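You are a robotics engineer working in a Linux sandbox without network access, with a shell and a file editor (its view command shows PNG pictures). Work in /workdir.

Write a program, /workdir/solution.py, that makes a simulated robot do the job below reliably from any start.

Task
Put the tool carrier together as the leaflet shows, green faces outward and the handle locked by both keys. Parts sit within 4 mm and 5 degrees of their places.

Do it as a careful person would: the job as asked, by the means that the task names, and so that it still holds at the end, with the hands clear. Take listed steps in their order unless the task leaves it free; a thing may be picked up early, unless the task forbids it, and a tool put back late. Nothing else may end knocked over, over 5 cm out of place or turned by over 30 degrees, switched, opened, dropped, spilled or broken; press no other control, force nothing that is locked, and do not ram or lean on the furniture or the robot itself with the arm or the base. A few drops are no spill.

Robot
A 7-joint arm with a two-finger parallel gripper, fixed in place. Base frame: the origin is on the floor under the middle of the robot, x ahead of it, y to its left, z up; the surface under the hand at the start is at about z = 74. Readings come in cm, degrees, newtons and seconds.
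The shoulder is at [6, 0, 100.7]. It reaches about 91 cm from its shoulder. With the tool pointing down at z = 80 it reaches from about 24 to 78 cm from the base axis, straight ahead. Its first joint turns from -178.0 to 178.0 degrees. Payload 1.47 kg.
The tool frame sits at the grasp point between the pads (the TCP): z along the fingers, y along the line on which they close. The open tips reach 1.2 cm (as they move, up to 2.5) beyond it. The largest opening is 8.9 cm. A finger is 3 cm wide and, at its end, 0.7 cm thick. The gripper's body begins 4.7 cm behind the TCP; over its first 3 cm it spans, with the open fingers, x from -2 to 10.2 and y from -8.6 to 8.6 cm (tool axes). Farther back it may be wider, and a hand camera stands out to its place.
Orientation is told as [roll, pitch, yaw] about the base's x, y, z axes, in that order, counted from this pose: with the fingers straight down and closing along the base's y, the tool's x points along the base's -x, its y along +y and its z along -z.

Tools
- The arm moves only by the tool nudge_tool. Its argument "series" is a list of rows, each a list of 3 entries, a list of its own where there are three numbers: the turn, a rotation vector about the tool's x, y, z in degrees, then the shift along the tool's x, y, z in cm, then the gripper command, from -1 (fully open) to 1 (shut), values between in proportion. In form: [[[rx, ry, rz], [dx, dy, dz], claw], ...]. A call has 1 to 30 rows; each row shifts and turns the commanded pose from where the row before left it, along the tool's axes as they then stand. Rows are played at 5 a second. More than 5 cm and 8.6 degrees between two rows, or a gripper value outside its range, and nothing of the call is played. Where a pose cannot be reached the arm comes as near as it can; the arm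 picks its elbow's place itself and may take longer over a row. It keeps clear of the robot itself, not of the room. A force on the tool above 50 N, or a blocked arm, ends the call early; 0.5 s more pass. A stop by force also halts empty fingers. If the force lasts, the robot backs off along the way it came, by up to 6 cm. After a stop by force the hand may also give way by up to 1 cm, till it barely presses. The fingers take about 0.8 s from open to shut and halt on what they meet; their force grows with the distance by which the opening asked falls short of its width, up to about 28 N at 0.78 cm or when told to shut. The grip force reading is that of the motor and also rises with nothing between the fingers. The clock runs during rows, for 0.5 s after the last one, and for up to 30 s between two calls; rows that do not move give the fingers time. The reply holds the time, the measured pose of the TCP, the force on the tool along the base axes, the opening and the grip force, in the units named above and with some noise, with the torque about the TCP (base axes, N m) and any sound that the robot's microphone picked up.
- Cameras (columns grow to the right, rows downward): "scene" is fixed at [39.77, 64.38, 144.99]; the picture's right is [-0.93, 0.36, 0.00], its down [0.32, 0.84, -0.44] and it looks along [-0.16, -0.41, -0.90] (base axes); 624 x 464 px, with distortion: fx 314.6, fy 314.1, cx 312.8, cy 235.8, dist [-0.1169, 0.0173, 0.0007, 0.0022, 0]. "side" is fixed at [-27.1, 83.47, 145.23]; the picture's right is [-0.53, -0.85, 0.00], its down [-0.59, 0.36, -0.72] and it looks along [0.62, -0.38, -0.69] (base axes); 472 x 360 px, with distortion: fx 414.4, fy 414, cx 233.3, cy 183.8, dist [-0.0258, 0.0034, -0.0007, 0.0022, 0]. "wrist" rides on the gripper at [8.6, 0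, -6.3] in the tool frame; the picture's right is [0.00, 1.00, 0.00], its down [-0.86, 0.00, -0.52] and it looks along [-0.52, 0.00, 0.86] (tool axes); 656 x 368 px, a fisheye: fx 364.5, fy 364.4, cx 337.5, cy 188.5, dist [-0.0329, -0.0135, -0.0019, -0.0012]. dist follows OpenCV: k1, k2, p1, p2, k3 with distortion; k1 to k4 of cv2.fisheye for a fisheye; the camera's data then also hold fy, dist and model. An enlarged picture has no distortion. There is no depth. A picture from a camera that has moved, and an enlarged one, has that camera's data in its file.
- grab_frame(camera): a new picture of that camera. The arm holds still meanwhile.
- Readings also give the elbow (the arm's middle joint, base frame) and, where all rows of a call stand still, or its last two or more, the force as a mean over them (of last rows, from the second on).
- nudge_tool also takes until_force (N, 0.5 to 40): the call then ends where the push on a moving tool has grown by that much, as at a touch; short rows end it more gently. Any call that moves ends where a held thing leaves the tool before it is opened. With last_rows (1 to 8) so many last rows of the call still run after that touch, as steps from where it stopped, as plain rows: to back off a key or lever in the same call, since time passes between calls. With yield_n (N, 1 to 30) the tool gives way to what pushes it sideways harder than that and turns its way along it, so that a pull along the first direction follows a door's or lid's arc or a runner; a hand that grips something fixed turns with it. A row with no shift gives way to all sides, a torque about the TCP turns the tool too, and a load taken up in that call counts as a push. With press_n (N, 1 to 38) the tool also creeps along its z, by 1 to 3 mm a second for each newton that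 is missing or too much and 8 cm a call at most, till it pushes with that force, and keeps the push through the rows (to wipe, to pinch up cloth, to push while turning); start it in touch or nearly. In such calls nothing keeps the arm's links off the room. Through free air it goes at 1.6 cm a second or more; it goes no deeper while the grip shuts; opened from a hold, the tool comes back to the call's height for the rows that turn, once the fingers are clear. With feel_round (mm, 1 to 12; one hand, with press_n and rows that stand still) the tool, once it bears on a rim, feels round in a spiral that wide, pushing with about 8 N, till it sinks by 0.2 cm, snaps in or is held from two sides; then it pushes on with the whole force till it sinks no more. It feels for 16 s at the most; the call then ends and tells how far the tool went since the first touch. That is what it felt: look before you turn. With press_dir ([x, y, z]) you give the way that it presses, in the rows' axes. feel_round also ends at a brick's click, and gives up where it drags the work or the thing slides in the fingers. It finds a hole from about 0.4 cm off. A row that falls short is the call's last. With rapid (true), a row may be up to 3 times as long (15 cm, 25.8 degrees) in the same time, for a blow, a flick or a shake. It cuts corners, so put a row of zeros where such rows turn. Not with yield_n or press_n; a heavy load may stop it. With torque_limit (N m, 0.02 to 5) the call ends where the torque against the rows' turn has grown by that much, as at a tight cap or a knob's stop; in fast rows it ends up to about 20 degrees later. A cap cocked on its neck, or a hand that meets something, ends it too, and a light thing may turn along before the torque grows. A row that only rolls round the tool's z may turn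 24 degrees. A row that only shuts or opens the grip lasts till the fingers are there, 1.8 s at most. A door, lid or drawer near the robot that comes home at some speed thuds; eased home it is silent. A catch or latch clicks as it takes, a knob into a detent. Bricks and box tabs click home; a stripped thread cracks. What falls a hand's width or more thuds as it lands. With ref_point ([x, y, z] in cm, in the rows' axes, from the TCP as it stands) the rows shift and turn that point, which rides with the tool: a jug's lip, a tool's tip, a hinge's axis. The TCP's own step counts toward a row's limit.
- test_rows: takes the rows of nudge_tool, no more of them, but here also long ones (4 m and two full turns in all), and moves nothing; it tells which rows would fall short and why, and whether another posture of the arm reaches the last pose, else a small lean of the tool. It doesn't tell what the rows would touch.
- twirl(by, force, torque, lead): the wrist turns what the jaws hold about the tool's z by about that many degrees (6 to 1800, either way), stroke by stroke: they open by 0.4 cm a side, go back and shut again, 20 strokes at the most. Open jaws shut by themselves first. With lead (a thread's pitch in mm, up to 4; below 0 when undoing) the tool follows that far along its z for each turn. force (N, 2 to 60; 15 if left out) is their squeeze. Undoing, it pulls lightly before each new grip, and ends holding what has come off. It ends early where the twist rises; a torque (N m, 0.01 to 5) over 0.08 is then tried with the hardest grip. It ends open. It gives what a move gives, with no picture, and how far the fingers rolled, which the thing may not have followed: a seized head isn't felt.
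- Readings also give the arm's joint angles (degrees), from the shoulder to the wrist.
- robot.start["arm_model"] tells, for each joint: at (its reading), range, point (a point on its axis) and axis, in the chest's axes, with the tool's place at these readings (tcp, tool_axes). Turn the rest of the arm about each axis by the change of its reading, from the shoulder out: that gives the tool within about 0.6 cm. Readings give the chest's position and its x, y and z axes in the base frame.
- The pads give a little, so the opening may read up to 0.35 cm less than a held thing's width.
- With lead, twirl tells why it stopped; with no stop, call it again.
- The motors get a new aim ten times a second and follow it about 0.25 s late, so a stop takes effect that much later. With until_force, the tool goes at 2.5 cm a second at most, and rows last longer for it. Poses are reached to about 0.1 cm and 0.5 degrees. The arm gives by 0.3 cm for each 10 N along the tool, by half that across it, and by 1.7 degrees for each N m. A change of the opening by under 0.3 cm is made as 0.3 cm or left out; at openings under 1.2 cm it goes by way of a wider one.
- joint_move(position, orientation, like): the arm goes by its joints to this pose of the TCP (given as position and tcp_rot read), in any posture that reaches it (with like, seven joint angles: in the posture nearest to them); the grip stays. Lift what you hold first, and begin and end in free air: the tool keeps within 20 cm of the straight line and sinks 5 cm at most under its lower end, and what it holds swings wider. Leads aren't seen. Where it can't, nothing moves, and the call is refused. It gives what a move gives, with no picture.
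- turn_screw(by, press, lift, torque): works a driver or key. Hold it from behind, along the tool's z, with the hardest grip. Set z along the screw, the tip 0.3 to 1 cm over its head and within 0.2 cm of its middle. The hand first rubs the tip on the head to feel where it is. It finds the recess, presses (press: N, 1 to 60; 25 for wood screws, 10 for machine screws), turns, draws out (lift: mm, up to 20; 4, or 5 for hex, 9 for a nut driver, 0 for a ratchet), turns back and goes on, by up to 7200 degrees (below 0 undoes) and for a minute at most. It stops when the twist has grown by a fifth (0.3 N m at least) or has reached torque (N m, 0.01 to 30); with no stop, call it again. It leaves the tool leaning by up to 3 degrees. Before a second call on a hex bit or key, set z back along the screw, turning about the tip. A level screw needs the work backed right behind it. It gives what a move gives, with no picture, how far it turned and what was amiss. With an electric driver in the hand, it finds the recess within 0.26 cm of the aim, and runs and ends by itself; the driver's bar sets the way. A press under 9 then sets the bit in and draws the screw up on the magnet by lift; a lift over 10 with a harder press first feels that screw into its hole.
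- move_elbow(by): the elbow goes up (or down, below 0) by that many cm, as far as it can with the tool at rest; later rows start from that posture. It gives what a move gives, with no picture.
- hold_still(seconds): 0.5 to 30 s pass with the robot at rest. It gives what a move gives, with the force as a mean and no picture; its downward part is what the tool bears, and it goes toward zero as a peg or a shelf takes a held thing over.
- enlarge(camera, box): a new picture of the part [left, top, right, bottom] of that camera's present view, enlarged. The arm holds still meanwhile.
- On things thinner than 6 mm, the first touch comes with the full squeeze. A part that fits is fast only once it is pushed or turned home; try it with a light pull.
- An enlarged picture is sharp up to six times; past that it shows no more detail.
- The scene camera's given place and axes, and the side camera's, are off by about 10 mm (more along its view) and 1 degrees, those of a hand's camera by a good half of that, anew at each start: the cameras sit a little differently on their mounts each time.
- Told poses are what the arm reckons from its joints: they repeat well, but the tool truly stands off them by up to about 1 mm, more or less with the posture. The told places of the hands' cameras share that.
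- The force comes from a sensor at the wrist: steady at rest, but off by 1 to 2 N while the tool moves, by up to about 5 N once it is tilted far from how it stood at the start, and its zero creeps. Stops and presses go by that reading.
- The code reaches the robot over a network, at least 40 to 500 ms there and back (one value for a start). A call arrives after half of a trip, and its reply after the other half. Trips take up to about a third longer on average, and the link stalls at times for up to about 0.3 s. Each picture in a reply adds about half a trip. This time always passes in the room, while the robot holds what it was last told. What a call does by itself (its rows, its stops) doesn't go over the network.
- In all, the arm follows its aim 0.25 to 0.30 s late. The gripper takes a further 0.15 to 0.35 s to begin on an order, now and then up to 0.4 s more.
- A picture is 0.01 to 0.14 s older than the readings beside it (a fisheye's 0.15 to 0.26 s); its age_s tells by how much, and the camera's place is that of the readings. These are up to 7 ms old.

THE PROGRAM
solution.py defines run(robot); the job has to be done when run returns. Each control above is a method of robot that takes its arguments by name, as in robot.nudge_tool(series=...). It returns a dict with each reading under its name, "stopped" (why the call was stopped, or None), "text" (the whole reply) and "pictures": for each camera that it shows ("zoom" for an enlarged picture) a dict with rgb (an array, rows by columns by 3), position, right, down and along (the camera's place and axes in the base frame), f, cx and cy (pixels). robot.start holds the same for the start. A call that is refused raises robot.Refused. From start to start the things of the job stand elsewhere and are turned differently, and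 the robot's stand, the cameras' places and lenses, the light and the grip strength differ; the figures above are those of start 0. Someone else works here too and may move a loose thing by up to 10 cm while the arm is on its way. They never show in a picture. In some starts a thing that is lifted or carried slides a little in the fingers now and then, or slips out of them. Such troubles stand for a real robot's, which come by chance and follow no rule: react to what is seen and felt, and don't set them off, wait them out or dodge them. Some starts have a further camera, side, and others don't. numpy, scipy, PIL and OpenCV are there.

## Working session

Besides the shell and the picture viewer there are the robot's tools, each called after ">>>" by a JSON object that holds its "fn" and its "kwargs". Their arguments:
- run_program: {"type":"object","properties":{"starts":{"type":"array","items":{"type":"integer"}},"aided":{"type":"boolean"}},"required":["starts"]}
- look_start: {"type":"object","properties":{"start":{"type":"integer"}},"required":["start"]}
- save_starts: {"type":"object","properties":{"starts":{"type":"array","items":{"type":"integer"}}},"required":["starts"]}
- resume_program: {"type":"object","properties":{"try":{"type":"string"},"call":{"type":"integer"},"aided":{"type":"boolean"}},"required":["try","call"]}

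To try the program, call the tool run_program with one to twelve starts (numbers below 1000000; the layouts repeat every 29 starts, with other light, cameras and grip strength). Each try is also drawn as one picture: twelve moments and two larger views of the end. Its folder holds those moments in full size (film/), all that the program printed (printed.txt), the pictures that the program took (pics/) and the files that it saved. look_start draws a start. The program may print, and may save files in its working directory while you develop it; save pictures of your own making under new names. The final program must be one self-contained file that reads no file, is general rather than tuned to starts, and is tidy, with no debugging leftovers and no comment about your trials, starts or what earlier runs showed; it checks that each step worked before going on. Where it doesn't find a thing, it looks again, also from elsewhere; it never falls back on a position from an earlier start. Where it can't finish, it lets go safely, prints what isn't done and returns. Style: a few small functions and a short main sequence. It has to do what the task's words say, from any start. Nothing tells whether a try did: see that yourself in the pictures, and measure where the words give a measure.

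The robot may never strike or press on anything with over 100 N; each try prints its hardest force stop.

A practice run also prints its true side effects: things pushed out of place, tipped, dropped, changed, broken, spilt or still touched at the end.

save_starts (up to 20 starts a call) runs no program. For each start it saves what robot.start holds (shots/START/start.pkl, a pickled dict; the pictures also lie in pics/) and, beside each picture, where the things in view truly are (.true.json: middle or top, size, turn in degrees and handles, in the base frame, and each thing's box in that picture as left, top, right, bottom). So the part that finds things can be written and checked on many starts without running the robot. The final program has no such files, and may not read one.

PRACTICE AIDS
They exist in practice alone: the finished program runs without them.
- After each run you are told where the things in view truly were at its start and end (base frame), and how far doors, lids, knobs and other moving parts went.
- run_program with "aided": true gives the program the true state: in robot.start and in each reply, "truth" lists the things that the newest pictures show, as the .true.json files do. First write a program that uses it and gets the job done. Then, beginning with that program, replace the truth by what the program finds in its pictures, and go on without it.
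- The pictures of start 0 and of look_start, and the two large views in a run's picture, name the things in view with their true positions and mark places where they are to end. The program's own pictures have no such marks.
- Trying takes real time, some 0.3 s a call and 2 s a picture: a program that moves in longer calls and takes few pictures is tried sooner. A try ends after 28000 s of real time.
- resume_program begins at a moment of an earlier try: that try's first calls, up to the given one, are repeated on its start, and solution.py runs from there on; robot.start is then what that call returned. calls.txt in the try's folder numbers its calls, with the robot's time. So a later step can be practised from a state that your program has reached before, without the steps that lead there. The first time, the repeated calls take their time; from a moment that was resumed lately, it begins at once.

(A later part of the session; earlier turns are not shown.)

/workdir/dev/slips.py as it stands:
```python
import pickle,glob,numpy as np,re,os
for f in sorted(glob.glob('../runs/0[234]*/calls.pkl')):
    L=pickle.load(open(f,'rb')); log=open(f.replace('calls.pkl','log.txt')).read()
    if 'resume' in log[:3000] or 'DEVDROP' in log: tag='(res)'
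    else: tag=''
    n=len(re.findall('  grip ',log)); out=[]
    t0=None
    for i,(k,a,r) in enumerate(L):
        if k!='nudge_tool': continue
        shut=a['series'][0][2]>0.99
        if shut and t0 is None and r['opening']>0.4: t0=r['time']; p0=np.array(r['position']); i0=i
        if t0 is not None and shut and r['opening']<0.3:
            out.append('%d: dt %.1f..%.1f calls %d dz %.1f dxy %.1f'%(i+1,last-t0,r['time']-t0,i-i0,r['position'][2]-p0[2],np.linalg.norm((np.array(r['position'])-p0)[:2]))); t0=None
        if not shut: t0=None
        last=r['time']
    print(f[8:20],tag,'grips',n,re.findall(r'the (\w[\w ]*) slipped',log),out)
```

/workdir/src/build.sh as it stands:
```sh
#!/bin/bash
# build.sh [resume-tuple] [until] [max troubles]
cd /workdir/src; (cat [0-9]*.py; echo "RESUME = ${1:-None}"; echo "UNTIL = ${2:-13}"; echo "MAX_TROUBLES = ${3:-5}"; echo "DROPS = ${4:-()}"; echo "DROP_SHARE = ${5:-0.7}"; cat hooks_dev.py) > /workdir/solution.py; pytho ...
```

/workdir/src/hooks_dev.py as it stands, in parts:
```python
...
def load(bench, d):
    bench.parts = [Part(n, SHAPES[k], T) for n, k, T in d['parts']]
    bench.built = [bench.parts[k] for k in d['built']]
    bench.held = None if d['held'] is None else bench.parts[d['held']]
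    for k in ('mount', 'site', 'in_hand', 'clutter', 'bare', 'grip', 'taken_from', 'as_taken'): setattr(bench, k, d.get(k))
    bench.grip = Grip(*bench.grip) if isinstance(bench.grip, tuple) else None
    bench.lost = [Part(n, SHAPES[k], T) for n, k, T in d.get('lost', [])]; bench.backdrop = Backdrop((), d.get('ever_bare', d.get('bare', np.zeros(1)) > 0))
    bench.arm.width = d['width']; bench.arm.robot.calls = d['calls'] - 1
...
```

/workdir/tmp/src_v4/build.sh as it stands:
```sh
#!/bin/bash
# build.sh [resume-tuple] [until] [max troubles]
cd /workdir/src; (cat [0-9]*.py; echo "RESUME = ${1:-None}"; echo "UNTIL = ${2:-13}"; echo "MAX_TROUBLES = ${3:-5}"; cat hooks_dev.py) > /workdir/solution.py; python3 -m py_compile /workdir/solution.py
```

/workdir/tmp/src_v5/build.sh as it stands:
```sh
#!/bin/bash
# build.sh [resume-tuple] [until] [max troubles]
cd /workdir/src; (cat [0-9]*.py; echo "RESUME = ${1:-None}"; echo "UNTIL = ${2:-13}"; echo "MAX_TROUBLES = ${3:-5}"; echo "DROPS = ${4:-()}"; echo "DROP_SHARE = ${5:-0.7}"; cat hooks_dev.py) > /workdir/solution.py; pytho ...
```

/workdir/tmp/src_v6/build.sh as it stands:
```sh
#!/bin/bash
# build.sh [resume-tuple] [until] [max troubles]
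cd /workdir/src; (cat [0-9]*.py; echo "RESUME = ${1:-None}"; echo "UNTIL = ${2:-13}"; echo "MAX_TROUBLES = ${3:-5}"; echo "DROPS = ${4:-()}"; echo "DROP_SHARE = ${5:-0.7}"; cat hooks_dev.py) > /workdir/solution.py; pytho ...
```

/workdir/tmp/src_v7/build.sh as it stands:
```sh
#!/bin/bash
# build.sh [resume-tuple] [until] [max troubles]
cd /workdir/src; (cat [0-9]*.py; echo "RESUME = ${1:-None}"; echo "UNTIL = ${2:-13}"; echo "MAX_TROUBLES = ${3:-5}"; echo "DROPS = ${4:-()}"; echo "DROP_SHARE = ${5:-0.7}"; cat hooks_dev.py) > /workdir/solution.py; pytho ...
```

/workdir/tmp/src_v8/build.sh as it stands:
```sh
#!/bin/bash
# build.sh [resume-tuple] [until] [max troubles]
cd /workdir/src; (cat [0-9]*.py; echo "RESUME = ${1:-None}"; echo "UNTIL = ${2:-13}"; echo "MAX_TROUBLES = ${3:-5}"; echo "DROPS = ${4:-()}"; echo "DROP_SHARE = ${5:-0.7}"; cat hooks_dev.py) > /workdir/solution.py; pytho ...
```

>>> {"fn": "run_program", "kwargs": {"starts": [24,25,26,27], "aided": true}}

```text
start 24: the program ran to its end; ended at 249 s after 107 calls; force stops 0; side effects: tt end0 on the floor; picture: runs/047_start24/film.png
truly, at the start (base frame, cm): carrier end middle [25.2, 59.3, 81.5], turned -54.0 degrees; carrier end middle [47.6, 37.7, 81.5], turned -130.0 degrees; floor slat middle [35.6, 30.2, 74.7], turned 42.0 degrees; floor slat middle [34.5, 49.5, 74.7], turned -21.0 degrees; floor slat middle [48.6, 22.2, 74.7], turned 52.0 degrees; carrier side middle [19.4, 67.0, 77.2], turned 51.0 degrees; carrier divider middle [13.3, 41.5, 76.4], turned 34.0 degrees; handle key middle [18.3, 34.3, 77.3], turned 34.0 degrees; carrier side middle [13.2, 68.7, 77.2], turned -143.0 degrees; carrier divider middle [17.3, 44.3, 76.4], turned 34.0 degrees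; handle key middle [22.3, 37.0, 77.3], turned 34.0 degrees; bit holder middle [25.6, 30.5, 74.8], turned 68.0 degrees; handle bar middle [11.9, 80.7, 75.1], turned 58.0 degrees; slotted stand middle [16.7, 40.9, 74.9], turned -56.0 degrees
truly, at the end (base frame, cm): carrier end middle [3.4, 26.7, 5.0], turned 100.0 degrees; carrier end middle [39.5, 23.5, 81.5], turned 135.0 degrees; floor slat middle [41.8, 36.6, 74.7], turned 45.0 degrees; floor slat middle [34.5, 49.5, 74.7], turned -21.0 degrees; floor slat middle [51.8, 26.5, 74.7], turned 52.0 degrees; carrier side middle [17.8, 68.5, 75.2], turned 40.0 degrees; carrier divider middle [13.3, 41.5, 76.4], turned 34.0 degrees; handle key middle [18.3, 34.3, 77.3], turned 34.0 degrees; carrier side middle [11.4, 71.0, 75.8], turned -140.0 degrees; carrier divider middle [17.3, 44.3, 76.4], turned 34.0 degrees; handle key middle [22.3, 37.0, 77.3], turned 34.0 degrees; bit holder middle [25.6, 30.5, 74.8], turned 68.0 degrees; handle bar middle [11.9, 80.7, 75.1], turned 58.0 degrees; slotted stand middle [16.7, 40.9, 74.9], turned -56.0 degrees; walnut rail middle [53.9, 12.1, 74.9], turned 44.0 degrees; walnut rail middle [59.6, 6.5, 74.9], turned 46.0 degrees
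^^^^^
  File "solution.py", line 1665, in push
    raise bench.lose(part, "had to be pushed free")
<run_path>.Trouble: the slat had to be pushed free

start 25: the program ran to its end; ended at 128 s after 57 calls; force stops 0; side effects: none; picture: runs/047_start25/film.png
truly, at the start (base frame, cm): carrier end middle [39.7, 51.4, 81.5], turned -38.0 degrees; carrier end middle [59.1, 26.2, 81.5], turned -131.0 degrees; floor slat middle [48.2, 21.6, 74.7], turned -26.0 degrees; floor slat middle [46.4, 40.3, 74.7], turned -57.0 degrees; floor slat middle [63.7, 9.0, 74.7], turned 47.0 degrees; carrier side middle [26.6, 57.5, 77.2], turned 50.0 degrees; carrier divider middle [27.9, 33.2, 76.4], turned 66.0 degrees; handle key middle [36.0, 29.6, 77.3], turned 66.0 degrees; carrier side middle [20.9, 57.8, 77.2], turned -137.0 degrees; carrier divider middle [29.9, 37.6, 76.4], turned 66.0 degrees; handle key middle [37.9, 34.0, 77.3], turned 66.0 degrees; bit holder middle [25.6, 48.8, 74.8], turned 55.0 degrees; handle bar middle [22.2, 65.4, 75.1], turned 44.0 degrees; slotted stand middle [31.1, 34.4, 74.9], turned -24.0 degrees
truly, at the end (base frame, cm): carrier end middle [46.8, 44.9, 75.4], turned 160.0 degrees; carrier end middle [59.1, 26.2, 81.5], turned -131.0 degrees; floor slat middle [48.2, 21.6, 74.7], turned -26.0 degrees; floor slat middle [46.4, 40.3, 74.7], turned -57.0 degrees; floor slat middle [63.7, 9.0, 74.7], turned 47.0 degrees; carrier side middle [26.6, 57.5, 77.2], turned 50.0 degrees; carrier divider middle [27.9, 33.2, 76.4], turned 66.0 degrees; handle key middle [36.0, 29.6, 77.3], turned 66.0 degrees; carrier side middle [20.9, 57.8, 77.2], turned -137.0 degrees; carrier divider middle [29.9, 37.6, 76.4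], turned 66.0 degrees; handle key middle [37.9, 34.0, 77.3], turned 66.0 degrees; bit holder middle [25.6, 48.8, 74.8], turned 55.0 degrees; handle bar middle [22.2, 65.4, 75.1], turned 44.0 degrees; slotted stand middle [31.1, 34.4, 74.9], turned -24.0 degrees; carrier leaflet middle [58.2, 63.4, 87.3], turned -54.0 degrees; soccer ball middle [77.7, 33.1, 84.2], turned -53.0 degrees
ile "solution.py", line 1385, in moved
    raise self.lose(part, "slipped out of the fingers")
<run_path>.Trouble: the end slipped out of the fingers

start 26: the program ran to its end; ended at 433 s after 169 calls; force stops 0; side effects: ball was pushed out of place; picture: runs/047_start26/film.png
truly, at the start (base frame, cm): carrier end middle [25.0, 53.7, 81.5], turned -12.0 degrees; carrier end middle [52.1, 29.5, 81.5], turned -139.0 degrees; floor slat middle [37.5, 47.8, 74.7], turned 75.0 degrees; floor slat middle [42.8, 19.4, 74.7], turned 41.0 degrees; floor slat middle [58.3, 15.4, 74.7], turned 58.0 degrees; carrier side middle [19.0, 60.5, 77.2], turned 44.0 degrees; carrier divider middle [19.3, 33.6, 76.4], turned 65.0 degrees; handle key middle [27.3, 29.9, 77.3], turned 65.0 degrees; carrier side middle [18.5, 69.2, 77.2], turned -136.0 degrees; carrier divider middle [21.3, 37.9, 76.4], turned 65.0 degrees; handle key middle [29.3, 34.2, 77.3], turned 65.0 degrees; bit holder middle [36.7, 25.2, 74.8], turned -99.0 degrees; handle bar middle [13.1, 70.1, 75.1], turned -134.0 degrees; slotted stand middle [22.5, 34.7, 74.9], turned -25.0 degrees
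truly, at the end (base frame, cm): carrier end middle [29.4, 51.0, 81.5], turned -14.0 degrees; carrier end middle [46.9, 40.4, 81.5], turned 136.0 degrees; floor slat middle [37.5, 47.8, 74.7], turned 75.0 degrees; floor slat middle [42.8, 19.4, 74.7], turned 41.0 degrees; floor slat middle [58.3, 15.4, 74.7], turned 58.0 degrees; carrier side middle [17.0, 62.5, 74.6], turned 40.0 degrees; carrier divider middle [19.3, 33.6, 76.4], turned 65.0 degrees; handle key middle [27.3, 29.9, 77.3], turned 65.0 degrees; carrier side middle [17.2, 70.8, 76.2], turned -139.0 degrees; carrier divider middle [21.3, 37.9, 76.4], turned 65.0 degrees; handle key middle [29.3, 34.2, 77.3], turned 65.0 degrees; bit holder middle [36.7, 25.2, 74.8], turned -99.0 degrees; handle bar middle [13.0, 70.1, 75.1], turned -134.0 degrees; slotted stand middle [22.5, 34.7, 74.9], turned -25.0 degrees; soccer ball middle [77.9, 32.3, 84.2], turned -55.0 degrees; blue bench tray middle [77.3, 33.2, 75.1], turned -44.0 degrees
truly, parts that move: third grey pliers jaw turns from 0 (shut) to 28 (open) degrees: 13.1 at the start, 13.1 to 13.1 on the way, 13.1 at the end
Not done: end, end, slat, slat, slat, side, side, divider, divider, bit holder, handle bar, key, key

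start 27: the program ran to its end; ended at 184 s after 84 calls; force stops 0; side effects: none; picture: runs/047_start27/film.png
truly, at the start (base frame, cm): carrier end middle [31.5, 56.4, 81.5], turned -32.0 degrees; carrier end middle [62.0, 30.4, 81.5], turned -169.0 degrees; floor slat middle [45.6, 29.2, 74.7], turned -131.0 degrees; floor slat middle [45.0, 17.9, 74.7], turned 46.0 degrees; floor slat middle [54.6, 13.7, 74.7], turned 46.0 degrees; carrier side middle [13.7, 51.7, 77.2], turned 37.0 degrees; carrier divider middle [17.0, 37.1, 76.4], turned 66.0 degrees; handle key middle [25.0, 33.5, 77.3], turned 66.0 degrees; carrier side middle [12.0, 59.5, 77.2], turned -132.0 degrees; carrier divider middle [18.9, 41.5, 76.4], turned 66.0 degrees; handle key middle [26.9, 37.9, 77.3], turned 66.0 degrees; bit holder middle [38.8, 41.6, 74.8], turned -41.0 degrees; handle bar middle [10.6, 66.7, 75.1], turned 48.0 degrees; slotted stand middle [20.1, 38.3, 74.9], turned -24.0 degrees; carrier leaflet middle [55.1, 70.5, 87.3], turned -49.0 degrees
truly, at the end (base frame, cm): carrier end middle [30.6, 53.6, 81.5], turned 146.0 degrees; carrier end middle [71.7, 28.7, 77.0], turned -169.0 degrees; floor slat middle [45.6, 29.2, 74.7], turned -131.0 degrees; floor slat middle [45.0, 17.9, 74.7], turned 46.0 degrees; floor slat middle [54.6, 13.7, 74.7], turned 46.0 degrees; carrier side middle [13.7, 51.7, 77.2], turned 37.0 degrees; carrier divider middle [17.0, 37.1, 76.4], turned 66.0 degrees; handle key middle [25.0, 33.5, 77.3], turned 66.0 degrees; carrier side middle [12.0, 59.5, 77.2], turned -132.0 degrees; carrier divider middle [18.9, 41.5, 76.4], turned 66.0 degrees; handle key middle [26.9, 37.9, 77.3], turned 66.0 degrees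; bit holder middle [38.8, 41.6, 74.8], turned -41.0 degrees; handle bar middle [10.6, 66.7, 75.1], turned 48.0 degrees; walnut rail middle [77.9, 10.7, 74.9], turned -44.0 degrees; soccer ball middle [88.6, 36.3, 84.2], turned -59.0 degrees; blue bench tray middle [85.1, 34.4, 75.1], turned -55.0 degrees
ile "solution.py", line 1385, in moved
    raise self.lose(part, "slipped out of the fingers")
<run_path>.Trouble: the end slipped out of the fingers
```

```bash
cd /workdir; for s in 24 25 26 27; do echo "=== $s"; grep -E "KNOCK|STOOD|seen|^pick|parking|hemmed|push|  grip|STOP|SOUND|measure|truth|lower" runs/047_start$s/log.txt | cut -c1-170; done
```

```text
=== 24
KNOCKED 1 [41.8 30.5 75.4] 90
  seen 0.87 [ 0. -1. -0.] [ 0.14  0.14 -0.03]
parking end 7.56
pick end 1.51 [-6.34 -2.8   6.  ] [ 0. -1. -0.] 1.50 0 [  33.7    50.31   78.86 -161.7     6.35  -19.08]
  grip 0.96 0.93 [0.1 0.7 0.1]
  measure 0.79 [ 0.04 -0.   -0.01 -0.02  0.18  0.01] carrier  #3
   truth carrier end [-0.  -0.  -0.1] tilt 1 z [-0.16 -0.01]
   STOP 64 stopped in row 7: the force on the tool changed by as much as was asked; the commanded pos
  lower [-0.04 -0.03  0.18 -0.13 -0.09 -0.07] [-0.3  0.4 -0.1]
STOOD [39.5 23.5 81.5] 0 135.00 [74.0, 89.0] [39.59 23.52 81.5 ]
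KNOCKED -1 [20.3 66.2 76.7] 80
  seen 0.83 [-0.01  0.99  0.17] [ 0.02  0.04 -0.07]
parking end 10.30
pick end 2.13 [-6.33  2.8   6.  ] [-0.01  0.99  0.17] 1.50 -8 [73.46 71.71 78.48 54.93 -8.64  5.69]
  grip 0.96 0.93 [-0.5  0.6 -0.1]
  measure 0.68 [ 0.12 -0.02  0.39  0.04  1.14  0.04] carrier  #6
   truth carrier end [-0.11 -0.02 -0.66] tilt 2 z [-0.81 -0.4 ]
   STOP 89 stopped in row 5: the force on the tool changed by as much as was asked; the commanded pos
  lower [-0.08  0.    0.57 -0.11  0.11 -0.14] [0.5 2.1 0.5]
STOOD [ 2.7 54.3 81.5] 0 -156.00 [74.0, 89.0] [ 2.69 54.4  81.5 ]
   SOUND 96 .7]
KNOCKED 1 [39.5 23.5 81.5] 0
  seen 0.11 [-0.04 -1.   -0.08] [-1.27  1.34 -7.18]
parking end inf
hemmed end ['slat']
parking slat inf
hemmed slat ['end']
push slat [27.8  22.4  77.29] [7.07 7.07 0.  ] [45.78 31.26 77.29 -0.78  0.    0.  ]
  pushed [34.88 29.31 77.3 ] [0.  0.1 0. ]
    push(bench, part)
  File "solution.py", line 1665, in push
    raise bench.lose(part, "had to be pushed free")
<run_path>.Trouble: the slat had to be pushed free
=== 25
KNOCKED 1 [47.1 46.  75.4] 90
  seen 0.82 [-0.01 -1.   -0.01] [ 0.02  0.06 -0.03]
parking end 10.70
pick end 1.83 [ 6.33 -2.8   6.  ] [-0.01 -1.   -0.01] 1.50 0 [ 49.01  55.25  78.81 -84.28  20.7    1.37]
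  grip 0.91 0.93 [-0.6  0.   0.7]
   STOP 57 stopped in row 3: the held thing left the tool; the commanded pose is now the measured one
=== 26
KNOCKED 1 [33.6 51.8 75.4] 90
  seen 0.85 [ 0.   -1.   -0.01] [ 0.01 -0.1  -0.02]
parking end 6.09
pick end 1.24 [ 6.33 -2.8   6.  ] [ 0.   -1.   -0.01] 1.50 0 [ 61.58  52.12  78.89 -74.11  19.62   5.62]
  grip 0.94 0.93 [ 0.   0.2 -0.4]
  measure 0.87 [-0.08  0.13  0.    0.04  0.72 -0.03] carrier  #3
   truth carrier end [-0.04 -0.12 -0.05] tilt 1 z [-0.13 -0.05]
   STOP 64 stopped in row 8: the force on the tool changed by as much as was asked; the commanded pos
  lower [ 0.01  0.02  0.16  0.02  0.14 -0.02] [0.5 0.8 0.4]
STOOD [29.3 51.  81.5] 0 -15.00 [74.0, 89.0] [29.35 50.9  81.5 ]
KNOCKED -1 [57.7 36.4 75.4] 90
  seen 0.81 [ 0.  1. -0.] [-0.   -0.14 -0.02]
parking end 6.56
pick end 1.11 [6.33 2.8  6.  ] [ 0.  1. -0.] 1.50 0 [40.55 60.48 77.48  8.14 -2.83 19.82]
  grip 0.94 0.93 [0.  0.2 0.1]
  measure 0.75 [-0.02 -0.02  0.   -0.02  0.05 -0.01] carrier  #6
   truth carrier end [-0.03  0.08  0.02] tilt 1 z [-0.08  0.11]
  lower [-0.1  -0.08  0.1  -0.22  0.15 -0.19] [ 0.7  0.3 -1.4]
STOOD [46.9 40.5 81.5] 0 -45.00 [74.0, 89.0] [46.94 40.38 81.5 ]
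KNOCKED 1 [53.4 34.2 74.8] 96
  seen 0.84 [-0.   -0.99 -0.1 ] [-0.03 -0.18 -0.06]
parking end 8.34
pick end 1.24 [ 6.33 -2.8   6.  ] [-0.   -0.99 -0.1 ] 1.50 0 [ 35.75  51.87  78.35 -80.36  25.49   4.15]
  grip 0.94 0.93 [-0.1  0.3  0.2]
  measure 0.77 [ 0.02 -0.04 -0.   -0.02  0.16 -0.03] carrier  #9
   truth carrier end [-0.1   0.06 -0.01] tilt 0 z [-0.   -0.02]
   STOP 115 stopped in row 8: the force on the tool changed by as much as was asked; the commanded pos
  lower [ 0.05  0.03  0.14 -0.07  0.22 -0.09] [ 0.3  0.6 -0.3]
STOOD [49.  15.  81.5] 0 139.00 [74.0, 89.0] [48.99 14.9  81.5 ]
KNOCKED -1 [20.8 52.7 75.4] 90
  seen 0.81 [ 0.  1. -0.] [ 0.05 -0.1   0.04]
parking end 6.70
pick end 1.68 [6.33 2.8  6.  ] [ 0.  1. -0.] 1.50 0 [ 71.91  48.49  77.54  96.7  -19.98  -2.34]
  grip 0.94 0.93 [0.1 0.5 0.3]
  measure 0.69 [-0.04 -0.06 -0.   -0.    0.47  0.02] carrier  #12
   truth carrier end [ 0.02  0.04 -0.1 ] tilt 0 z [-0.09 -0.  ]
   STOP 140 stopped in row 8: the force on the tool changed by as much as was asked; the commanded pos
  lower [-0.07 -0.02  0.17  0.04  0.31  0.02] [ 0.2  0.4 -0.9]
STOOD [29.4 51.  81.5] 0 -14.00 [74.0, 89.0] [29.35 50.9  81.5 ]
KNOCKED 1 [42.3 21.1 75.5] 89
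  seen 0.81 [ 0.   -1.    0.02] [-0.05 -0.12  0.03]
parking end 7.52
pick end 1.73 [-6.34 -2.8   6.  ] [ 0.   -1.    0.02] 1.50 0 [ 24.52  36.55  78.98 114.39 -17.16  -8.01]
  grip 0.97 0.93 [ 0.   0.8 -0.3]
  measure 0.85 [-0.04 -0.01 -0.    0.    0.05  0.02] carrier  #15
   truth carrier end [-0.01  0.03  0.12] tilt 0 z [0.14 0.11]
  lower [ 0.    0.07  0.11  0.23 -0.07  0.22] [ 0.4  0.7 -2. ]
STOOD [46.9 40.4 81.5] 0 136.00 [74.0, 89.0] [46.94 40.38 81.5 ]
=== 27
KNOCKED 1 [39.2 51.7 74.8] 96
  seen 0.85 [ 0.01 -0.99 -0.1 ] [ 0.09 -0.12 -0.1 ]
parking end 4.68
pick end 1.13 [-6.34 -2.8   6.  ] [ 0.01 -0.99 -0.1 ] 1.50 0 [ 58.2   67.74  78.3  -90.16  25.96   0.25]
  grip 0.92 0.93 [0.1 0.3 0.1]
  measure 0.77 [ 0.08  0.03 -0.01 -0.03  0.96  0.  ] carrier  #3
   truth carrier end [-0.14 -0.01 -0.08] tilt 1 z [-0.24  0.01]
   STOP 63 stopped in row 8: the force on the tool changed by as much as was asked; the commanded pos
  lower [ 0.01 -0.03  0.18  0.1  -0.21 -0.1 ] [-0.5  0.   0.5]
STOOD [30.6 53.6 81.5] 0 146.00 [74.0, 89.0] [30.7  53.58 81.5 ]
KNOCKED -1 [70.3 31.8 77.1] 77
  seen 0.84 [0.   0.97 0.22] [ 0.05 -0.06 -0.05]
parking end 8.29
pick end 1.20 [-6.33  2.69  5.61] [0.   0.97 0.22] 1.50 0 [21.58 68.16 78.55 -9.99 -0.09 -0.96]
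  grip 0.92 0.93 [0.2 0.2 0.2]
   STOP 84 stopped in row 5: the held thing left the tool; the commanded pose is now the measured one
```

```bash
cd /workdir; grep -c slipped runs/040_start2[4-7]/log.txt; python3 - <<'E'
import pickle,numpy as np
L=pickle.load(open('/workdir/runs/047_start26/calls.pkl','rb'))
last=None
for i,(k,a,r) in enumerate(L):
    for t in r.get('truth') or []:
        if 'ball' in t['name']:
            if t['centre']!=last: print(i+1,k,t['centre'],r.get('position'),r.get('tcp_rot'),r.get('elbow'))
            last=t['centre']
for s in (25,27):
    L=pickle.load(open('/workdir/runs/047_start%d/calls.pkl'%s,'rb'))
    for i,(k,a,r) in list(enumerate(L))[-4:]:
        print(s,i+1,k,len(a.get('series',[])),r.get('time'),r.get('position'),r.get('opening'),r.get('grasp_force'),r.get('ft_force'),r.get('torque'))
L=pickle.load(open('/workdir/runs/046_start5/calls.pkl','rb'))
for i,(k,a,r) in list(enumerate(L))[59:64]:
        print(i+1,k,len(a.get('series',[])),r.get('time'),r.get('position'),r.get('tcp_rot'),r.get('opening'),r.get('grasp_force'),r.get('ft_force'),r.get('torque'))
E
cd dev; python3 slips.py | grep -v "\[\] \[\]" | cut -c1-260
```

```text
runs/040_start24/log.txt:0
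runs/040_start25/log.txt:3
runs/040_start26/log.txt:0
runs/040_start27/log.txt:2
7 nudge_tool [71.9, 32.8, 84.2] [47.77, 49.74, 111.14] [-0.2, 30.9, -130.2] [11.19, 9.6, 128.39]
70 nudge_tool [77.0, 32.4, 84.2] [55.26, 32.14, 89.45] [-0.1, 0.1, 130.9] [16.6, 16.81, 122.89]
71 nudge_tool [77.9, 32.3, 84.2] [55.23, 32.12, 94.39] [-0.1, 0.1, 130.9] [16.22, 15.61, 123.9]
25 54 nudge_tool 10 123.6 [42.16, 41.64, 78.76] 1.49 0.0 [-0.6, -0.1, 0.6] [0.0, -0.1, -0.03]
25 55 nudge_tool 1 124.8 [42.17, 41.64, 78.76] 0.91 21.9 [-0.6, 0.0, 0.7] [0.0, -0.11, -0.03]
25 56 nudge_tool 5 126.3 [42.23, 41.63, 81.25] 0.91 21.8 [-0.4, 0.1, -0.6] [-0.07, -0.03, -0.03]
25 57 nudge_tool 30 127.8 [42.23, 41.65, 90.02] 0.0 17.8 [-1.0, 0.0, 0.9] [-0.03, -0.17, -0.04]
27 81 nudge_tool 10 180.1 [69.38, 25.09, 78.53] 1.48 0.0 [0.1, 0.2, 0.1] [-0.03, 0.02, -0.01]
27 82 nudge_tool 1 181.3 [69.38, 25.09, 78.54] 0.92 28.2 [0.2, 0.2, 0.2] [-0.03, 0.02, -0.02]
27 83 nudge_tool 5 182.9 [69.35, 25.11, 81.08] 0.92 28.1 [0.2, 0.4, -1.0] [-0.11, 0.03, -0.03]
27 84 nudge_tool 25 184.4 [69.38, 25.12, 90.06] 0.0 22.8 [0.2, 0.3, -0.1] [-0.02, 0.03, -0.01]
60 nudge_tool 9 778.0 [38.07, 50.94, 77.51] [-0.2, -19.9, -46.9] 1.47 0.0 [-0.7, -0.1, -0.3] [-0.02, -0.12, 0.01]
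61 nudge_tool 1 779.2 [38.06, 50.95, 77.52] [-0.2, -19.9, -46.9] 0.92 27.9 [-0.7, 0.0, -0.1] [-0.02, -0.13, 0.01]
62 nudge_tool 5 780.9 [38.05, 50.95, 80.02] [-0.1, -19.9, -46.9] 0.92 28.0 [-0.7, -0.1, -1.1] [0.04, -0.15, 0.01]
63 nudge_tool 30 785.2 [33.15, 45.85, 84.63] [45.7, 24.9, -127.3] 0.0 22.8 [-0.7, -0.5, -0.2] [0.03, -0.11, 0.06]
64 nudge_tool 10 787.8 [33.16, 45.91, 89.15] [45.7, 24.8, -127.3] 0.0 22.5 [-0.9, -0.3, -0.2] [0.01, -0.11, 0.04]
027_start11/  grips 14 [] ['471: dt 146.3..152.4 calls 55 dz 2.5 dxy 0.2']
027_start4/c  grips 15 ['slat', 'slat', 'bit holder'] ['97: dt 0.0..2.0 calls 1 dz 2.5 dxy 0.0', '168: dt 0.0..1.8 calls 1 dz 2.4 dxy 0.1', '369: dt 2.1..5.8 calls 2 dz 20.3 dxy 6.6']
028_start1/c  grips 9 ['side'] ['210: dt 1.7..4.2 calls 2 dz 15.1 dxy 10.0']
028_start4/c  grips 12 ['slat', 'divider'] ['99: dt 1.9..3.5 calls 2 dz 12.4 dxy 0.1', '289: dt 2.0..7.5 calls 2 dz 11.2 dxy 28.2']
035_start14/  grips 2 ['side'] ['31: dt 1.7..2.9 calls 2 dz 5.5 dxy 0.1']
039_start17/  grips 18 ['key'] ['381: dt 0.0..1.5 calls 1 dz 2.5 dxy 0.0']
039_start21/  grips 6 [] ['63: dt 14.4..17.5 calls 7 dz 6.8 dxy 8.6']
040_start21/  grips 8 ['slat', 'end', 'end', 'end'] ['46: dt 1.9..3.7 calls 2 dz 17.4 dxy 0.1', '130: dt 1.8..4.9 calls 2 dz 19.4 dxy 6.3', '193: dt 1.6..4.5 calls 2 dz 6.4 dxy 0.2']
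040_start25/  grips 12 ['slat', 'side', 'side'] ['185: dt 0.0..1.8 calls 1 dz 2.5 dxy 0.0', '310: dt 1.6..3.2 calls 2 dz 18.1 dxy 0.0', '383: dt 1.6..4.4 calls 2 dz 18.1 dxy 9.8']
040_start27/  grips 20 ['side', 'handle bar'] ['221: dt 1.6..3.9 calls 2 dz 21.0 dxy 1.7', '602: dt 1.6..3.7 calls 2 dz 25.3 dxy 0.1']
043_start12/ (res) grips 9 ['key', 'slat', 'end', 'divider', 'side', 'bit holder', 'divider', 'key', 'side'] []
043_start16/ (res) grips 7 ['key', 'handle bar', 'slat', 'divider', 'bit holder', 'divider', 'key'] []
043_start22/ (res) grips 8 ['key', 'slat', 'end', 'divider', 'side', 'bit holder', 'divider', 'side'] ['65: dt 0.0..1.5 calls 1 dz 2.5 dxy 0.0']
043_start26/ (res) grips 7 ['key', 'slat', 'end', 'divider', 'side', 'key', 'side'] []
043_start3/c (res) grips 8 ['key', 'slat', 'divider', 'side', 'bit holder', 'divider', 'key', 'side'] []
043_start7/c (res) grips 7 ['key', 'handle bar', 'slat', 'end', 'divider', 'bit holder', 'key'] []
044_start1/c (res) grips 12 ['slat', 'end', 'side'] []
044_start13/ (res) grips 28 ['end', 'slat', 'side', 'divider', 'key', 'bit holder', 'handle bar'] []
044_start9/c (res) grips 16 ['end', 'slat', 'side'] []
045_start18/ (res) grips 16 ['slat', 'end', 'side', 'side', 'divider'] ['431: dt 1.7..3.2 calls 2 dz 13.5 dxy 0.1']
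045_start20/ (res) grips 14 ['slat', 'end', 'side', 'divider'] []
045_start5/c (res) grips 16 ['end', 'end'] ['1092: dt 7.4..8.9 calls 3 dz 20.6 dxy 10.2']
045_start9/c (res) grips 20 ['end', 'slat', 'side', 'divider'] []
046_start5/c (res) grips 6 ['end'] ['63: dt 1.7..6.0 calls 2 dz 7.1 dxy 7.1']
047_start25/  grips 1 ['end'] ['57: dt 1.5..3.0 calls 2 dz 11.3 dxy 0.1']
047_start27/  grips 2 ['end'] ['84: dt 1.6..3.1 calls 2 dz 11.5 dxy 0.0']
```

View /workdir/runs/047_start26/film.png

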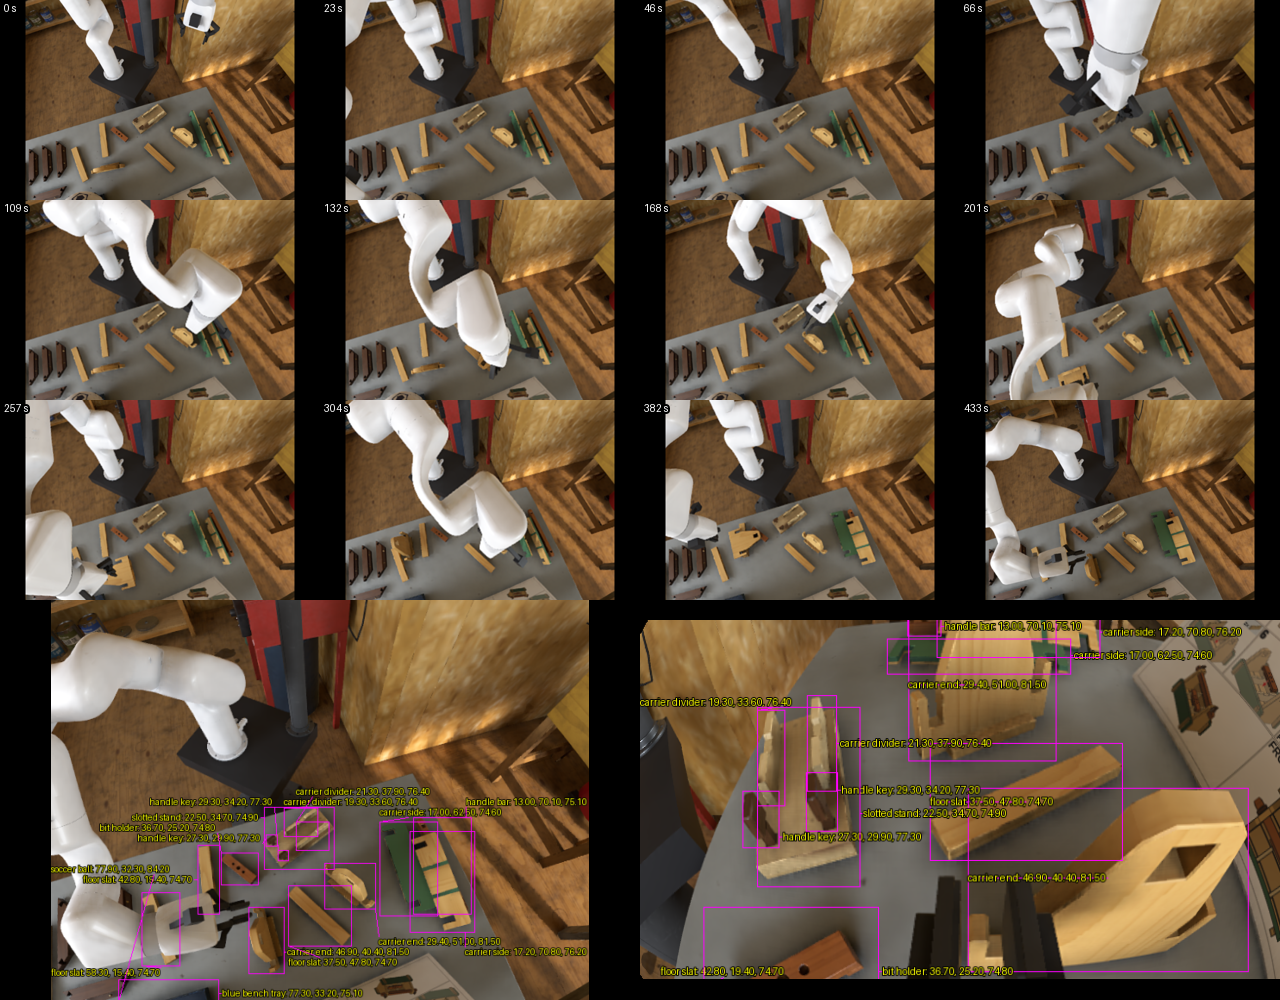

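```bash
cd /workdir; rm -rf runs/04[57]*/pics runs/046*/pics; df -h . | tail -1; bash src/build.sh None 13 14 "('divider','bit holder','handle bar','key')"
```

```text
/dev/vda        252G  8.8G   73G  11% /
```

>>> {"fn": "run_program", "kwargs": {"starts": [18,20,6,10], "aided": true}}

```text
start 18: the program ran to its end; ended at 1935 s after 846 calls; force stops 0; side effects: none; picture: runs/048_start18/film.png
truly, at the start (base frame, cm): carrier end middle [37.3, 50.4, 81.5], turned -47.0 degrees; carrier end middle [70.4, 29.7, 81.5], turned -138.0 degrees; floor slat middle [54.7, 42.1, 74.7], turned 145.0 degrees; floor slat middle [57.7, 25.3, 74.7], turned 40.0 degrees; floor slat middle [55.9, 10.1, 74.7], turned 54.0 degrees; carrier side middle [21.6, 51.6, 77.2], turned 44.0 degrees; carrier divider middle [25.6, 38.2, 76.4], turned 24.0 degrees; handle key middle [29.2, 30.2, 77.3], turned 24.0 degrees; carrier side middle [21.5, 60.2, 77.2], turned -148.0 degrees; carrier divider middle [30.0, 40.2, 76.4], turned 24.0 degrees; handle key middle [33.6, 32.1, 77.3], turned 24.0 degrees; bit holder middle [41.6, 26.9, 74.8], turned 122.0 degrees; handle bar middle [15.2, 63.0, 75.1], turned 47.0 degrees; slotted stand middle [28.8, 37.0, 74.9], turned -66.0 degrees
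truly, at the end (base frame, cm): carrier end middle [56.4, 11.7, 81.5], turned 91.0 degrees; carrier end middle [56.3, 28.9, 81.5], turned -89.0 degrees; floor slat middle [53.4, 20.2, 75.9], turned 90.0 degrees; floor slat middle [56.4, 20.3, 75.9], turned -90.0 degrees; floor slat middle [59.4, 20.4, 75.9], turned -90.0 degrees; carrier side middle [61.6, 20.4, 77.2], turned 90.0 degrees; carrier divider middle [56.3, 23.8, 78.5], turned -89.0 degrees; handle key middle [29.4, 29.8, 77.3], turned 24.0 degrees; carrier side middle [51.1, 20.2, 77.2], turned -90.0 degrees; carrier divider middle [56.4, 17.0, 78.5], turned 91.0 degrees; handle key middle [33.1, 32.0, 77.3], turned 24.0 degrees; bit holder middle [56.3, 20.4, 80.0], turned 91.0 degrees; handle bar middle [24.4, 61.1, 75.1], turned 52.0 degrees; slotted stand middle [28.8, 37.0, 74.9], turned -66.0 degrees; carrier leaflet middle [60.4, 59.1, 87.3], turned -46.0 degrees
Step 2: the end had to be pushed free.
Step 2: the end is in the way of the fingers.
Step 4: the slat is not where it was.
Step 8: the divider slipped out of the fingers.
Step 10: the bit holder slipped out of the fingers.
Step 11: the handle bar slipped out of the fingers.
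Step 11: the handle bar slipped out of the fingers.
Step 11: the handle bar slipped out of the fingers.
Step 11: the arm did not get there.
Step 11: the arm did not get there.
Step 11: the arm did not get there.
Step 11: the arm did not get there.
Step 11: the arm did not get there.
Step 11: the arm did not get there.

start 20: the program ran to its end; ended at 2055 s after 850 calls; force stops 0; side effects: none; picture: runs/048_start20/film.png
truly, at the start (base frame, cm): carrier end middle [41.2, 54.0, 81.5], turned -42.0 degrees; carrier end middle [69.0, 31.6, 81.5], turned -119.0 degrees; floor slat middle [52.1, 21.9, 74.7], turned 66.0 degrees; floor slat middle [56.8, 45.1, 74.7], turned -4.0 degrees; floor slat middle [64.1, 14.5, 74.7], turned 34.0 degrees; carrier side middle [25.0, 58.8, 77.2], turned 37.0 degrees; carrier divider middle [29.8, 38.5, 76.4], turned 37.0 degrees; handle key middle [35.1, 31.5, 77.3], turned 37.0 degrees; carrier side middle [19.3, 63.5, 77.2], turned -137.0 degrees; carrier divider middle [33.6, 41.4, 76.4], turned 37.0 degrees; handle key middle [38.9, 34.4, 77.3], turned 37.0 degrees; bit holder middle [46.4, 31.5, 74.8], turned 57.0 degrees; handle bar middle [27.8, 52.5, 75.1], turned 48.0 degrees
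truly, at the end (base frame, cm): carrier end middle [56.9, 41.2, 81.5], turned 147.0 degrees; carrier end middle [42.5, 50.6, 81.5], turned -33.0 degrees; floor slat middle [49.7, 45.9, 75.9], turned 147.0 degrees; floor slat middle [48.1, 43.3, 75.9], turned -33.0 degrees; floor slat middle [51.3, 48.4, 75.9], turned -33.0 degrees; carrier side middle [46.8, 41.5, 77.2], turned -33.0 degrees; carrier divider middle [52.6, 44.1, 78.5], turned 147.0 degrees; handle key middle [35.1, 31.5, 77.3], turned 37.0 degrees; carrier side middle [52.6, 50.3, 77.2], turned 147.0 degrees; carrier divider middle [46.9, 47.8, 78.5], turned 147.0 degrees; handle key middle [38.9, 34.4, 77.3], turned 37.0 degrees; bit holder middle [49.8, 46.0, 80.0], turned 147.0 degrees; handle bar middle [24.4, 60.4, 75.1], turned 73.0 degrees
Step 8: the divider slipped out of the fingers.
Step 10: the bit holder slipped out of the fingers.
Step 10: the bit holder had to be pushed free.
Step 10: the bit holder had to be pushed free.
Step 10: the bit holder had to be pushed free.
Step 11: the handle bar slipped out of the fingers.
Step 11: the arm did not get there.
Step 11: the arm did not get there.
Step 11: the arm did not get there.
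Step 11: the arm did not get there.
Step 11: the arm did not get there.
Step 11: the arm did not get there.
Step 11: the arm did not get there.
Step 11: the arm did not get there.

start 6: the program ran to its end; ended at 1733 s after 770 calls; force stops 0; side effects: none; picture: runs/048_start6/film.png
truly, at the start (base frame, cm): carrier end middle [54.9, 24.6, 81.5], turned -120.0 degrees; carrier end middle [56.6, -11.9, 81.5], turned -178.0 degrees; floor slat middle [59.7, 10.0, 74.7], turned -34.0 degrees; floor slat middle [42.2, -16.1, 74.7], turned -178.0 degrees; floor slat middle [39.2, -28.6, 74.7], turned -3.0 degrees; carrier side middle [55.5, 32.5, 77.2], turned -6.0 degrees; carrier divider middle [37.3, 17.6, 76.4], turned -7.0 degrees; handle key middle [36.3, 8.9, 77.3], turned -7.0 degrees; carrier side middle [43.1, 39.8, 77.2], turned -171.0 degrees; carrier divider middle [42.1, 17.1, 76.4], turned -7.0 degrees; handle key middle [41.0, 8.3, 77.3], turned -7.0 degrees; bit holder middle [39.3, -6.3, 74.8], turned 174.0 degrees; handle bar middle [53.0, 47.1, 75.1], turned -6.0 degrees; walnut rail middle [41.7, -34.5, 74.9], turned -1.0 degrees; soccer ball middle [75.9, -28.1, 84.2], turned -65.0 degrees; walnut rail middle [41.7, -42.5, 74.9], turned 1.0 degrees
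truly, at the end (base frame, cm): carrier end middle [59.5, -4.9, 81.5], turned -125.0 degrees; carrier end middle [49.7, -19.1, 81.5], turned 56.0 degrees; floor slat middle [54.7, -12.1, 75.9], turned -125.0 degrees; floor slat middle [57.1, -13.8, 75.9], turned 55.0 degrees; floor slat middle [52.2, -10.4, 75.9], turned 55.0 degrees; carrier side middle [58.9, -15.0, 77.2], turned 55.0 degrees; carrier divider middle [52.7, -14.8, 78.5], turned 56.0 degrees; handle key middle [60.6, -3.3, 87.5], turned 57.0 degrees; carrier side middle [50.3, -9.1, 77.2], turned -125.0 degrees; carrier divider middle [56.5, -9.3, 78.5], turned -124.0 degrees; handle key middle [48.8, -20.6, 87.5], turned -124.0 degrees; bit holder middle [54.6, -12.0, 80.0], turned -125.0 degrees; handle bar middle [54.7, -12.0, 86.8], turned 56.0 degrees; soccer ball middle [75.9, -28.1, 84.2], turned -65.0 degrees; walnut rail middle [41.7, -34.5, 74.9], turned -1.0 degrees; slip-joint pliers middle [82.3, -18.6, 76.7], turned -160.0 degrees
truly, parts that move: third grey pliers jaw turns from 0 (shut) to 28 (open) degrees: 13.1 at the start, 13.1 to 13.1 on the way, 13.1 at the end
Step 8: the divider slipped out of the fingers.
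Step 8: the arm did not get there.
Step 10: the bit holder slipped out of the fingers.
Step 11: the handle bar slipped out of the fingers.
Step 12: the key slipped out of the fingers.
The tool carrier is together and its handle is locked.

start 10: the program ran to its end; ended at 1663 s after 747 calls; force stops 0; side effects: none; picture: runs/048_start10/film.png
truly, at the start (base frame, cm): carrier end middle [55.3, 20.0, 81.5], turned -84.0 degrees; carrier end middle [55.5, -22.0, 81.5], turned -164.0 degrees; floor slat middle [56.5, 3.5, 74.7], turned 18.0 degrees; floor slat middle [42.2, -17.1, 74.7], turned -22.0 degrees; floor slat middle [38.6, -31.6, 74.7], turned 172.0 degrees; carrier side middle [48.8, 28.5, 77.2], turned -7.0 degrees; carrier divider middle [33.4, 9.0, 76.4], turned 24.0 degrees; handle key middle [36.9, 0.9, 77.3], turned 24.0 degrees; carrier side middle [46.7, 33.5, 77.2], turned 180.0 degrees; carrier divider middle [37.8, 10.9, 76.4], turned 24.0 degrees; handle key middle [41.3, 2.8, 77.3], turned 24.0 degrees; bit holder middle [59.2, -5.6, 74.8], turned -27.0 degrees; handle bar middle [59.9, 39.5, 75.1], turned 12.0 degrees; slotted stand middle [36.6, 7.7, 74.9], turned -66.0 degrees
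truly, at the end (base frame, cm): carrier end middle [54.3, -10.6, 81.5], turned 78.0 degrees; carrier end middle [58.0, 6.3, 81.5], turned -102.0 degrees; floor slat middle [56.2, -2.2, 75.9], turned 78.0 degrees; floor slat middle [59.2, -2.8, 75.9], turned 78.0 degrees; floor slat middle [53.3, -1.5, 75.9], turned -102.0 degrees; carrier side middle [61.2, -3.3, 77.2], turned 78.0 degrees; carrier divider middle [55.5, -5.5, 78.5], turned 78.0 degrees; handle key middle [53.9, -12.4, 87.5], turned -102.0 degrees; carrier side middle [51.0, -1.0, 77.2], turned -102.0 degrees; carrier divider middle [56.9, 1.1, 78.5], turned 78.0 degrees; handle key middle [58.5, 8.1, 87.5], turned -102.0 degrees; bit holder middle [56.1, -2.2, 80.0], turned -102.0 degrees; handle bar middle [56.2, -2.1, 86.8], turned 78.0 degrees; slotted stand middle [36.5, 7.7, 74.9], turned -66.0 degrees; carrier leaflet middle [81.9, 8.4, 87.3], turned -85.0 degrees; soccer ball middle [73.1, -34.1, 84.2], turned -84.0 degrees
truly, parts that move: third grey pliers jaw turns from 0 (shut) to 28 (open) degrees: 13.1 at the start, 13.1 to 13.1 on the way, 13.1 at the end
Step 1: not all parts were found.
Step 1: the bit holder slipped out of the fingers.
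Step 8: the divider slipped out of the fingers.
Step 9: the key slipped out of the fingers.
Step 11: the handle bar slipped out of the fingers.
The tool carrier is together and its handle is locked.
```

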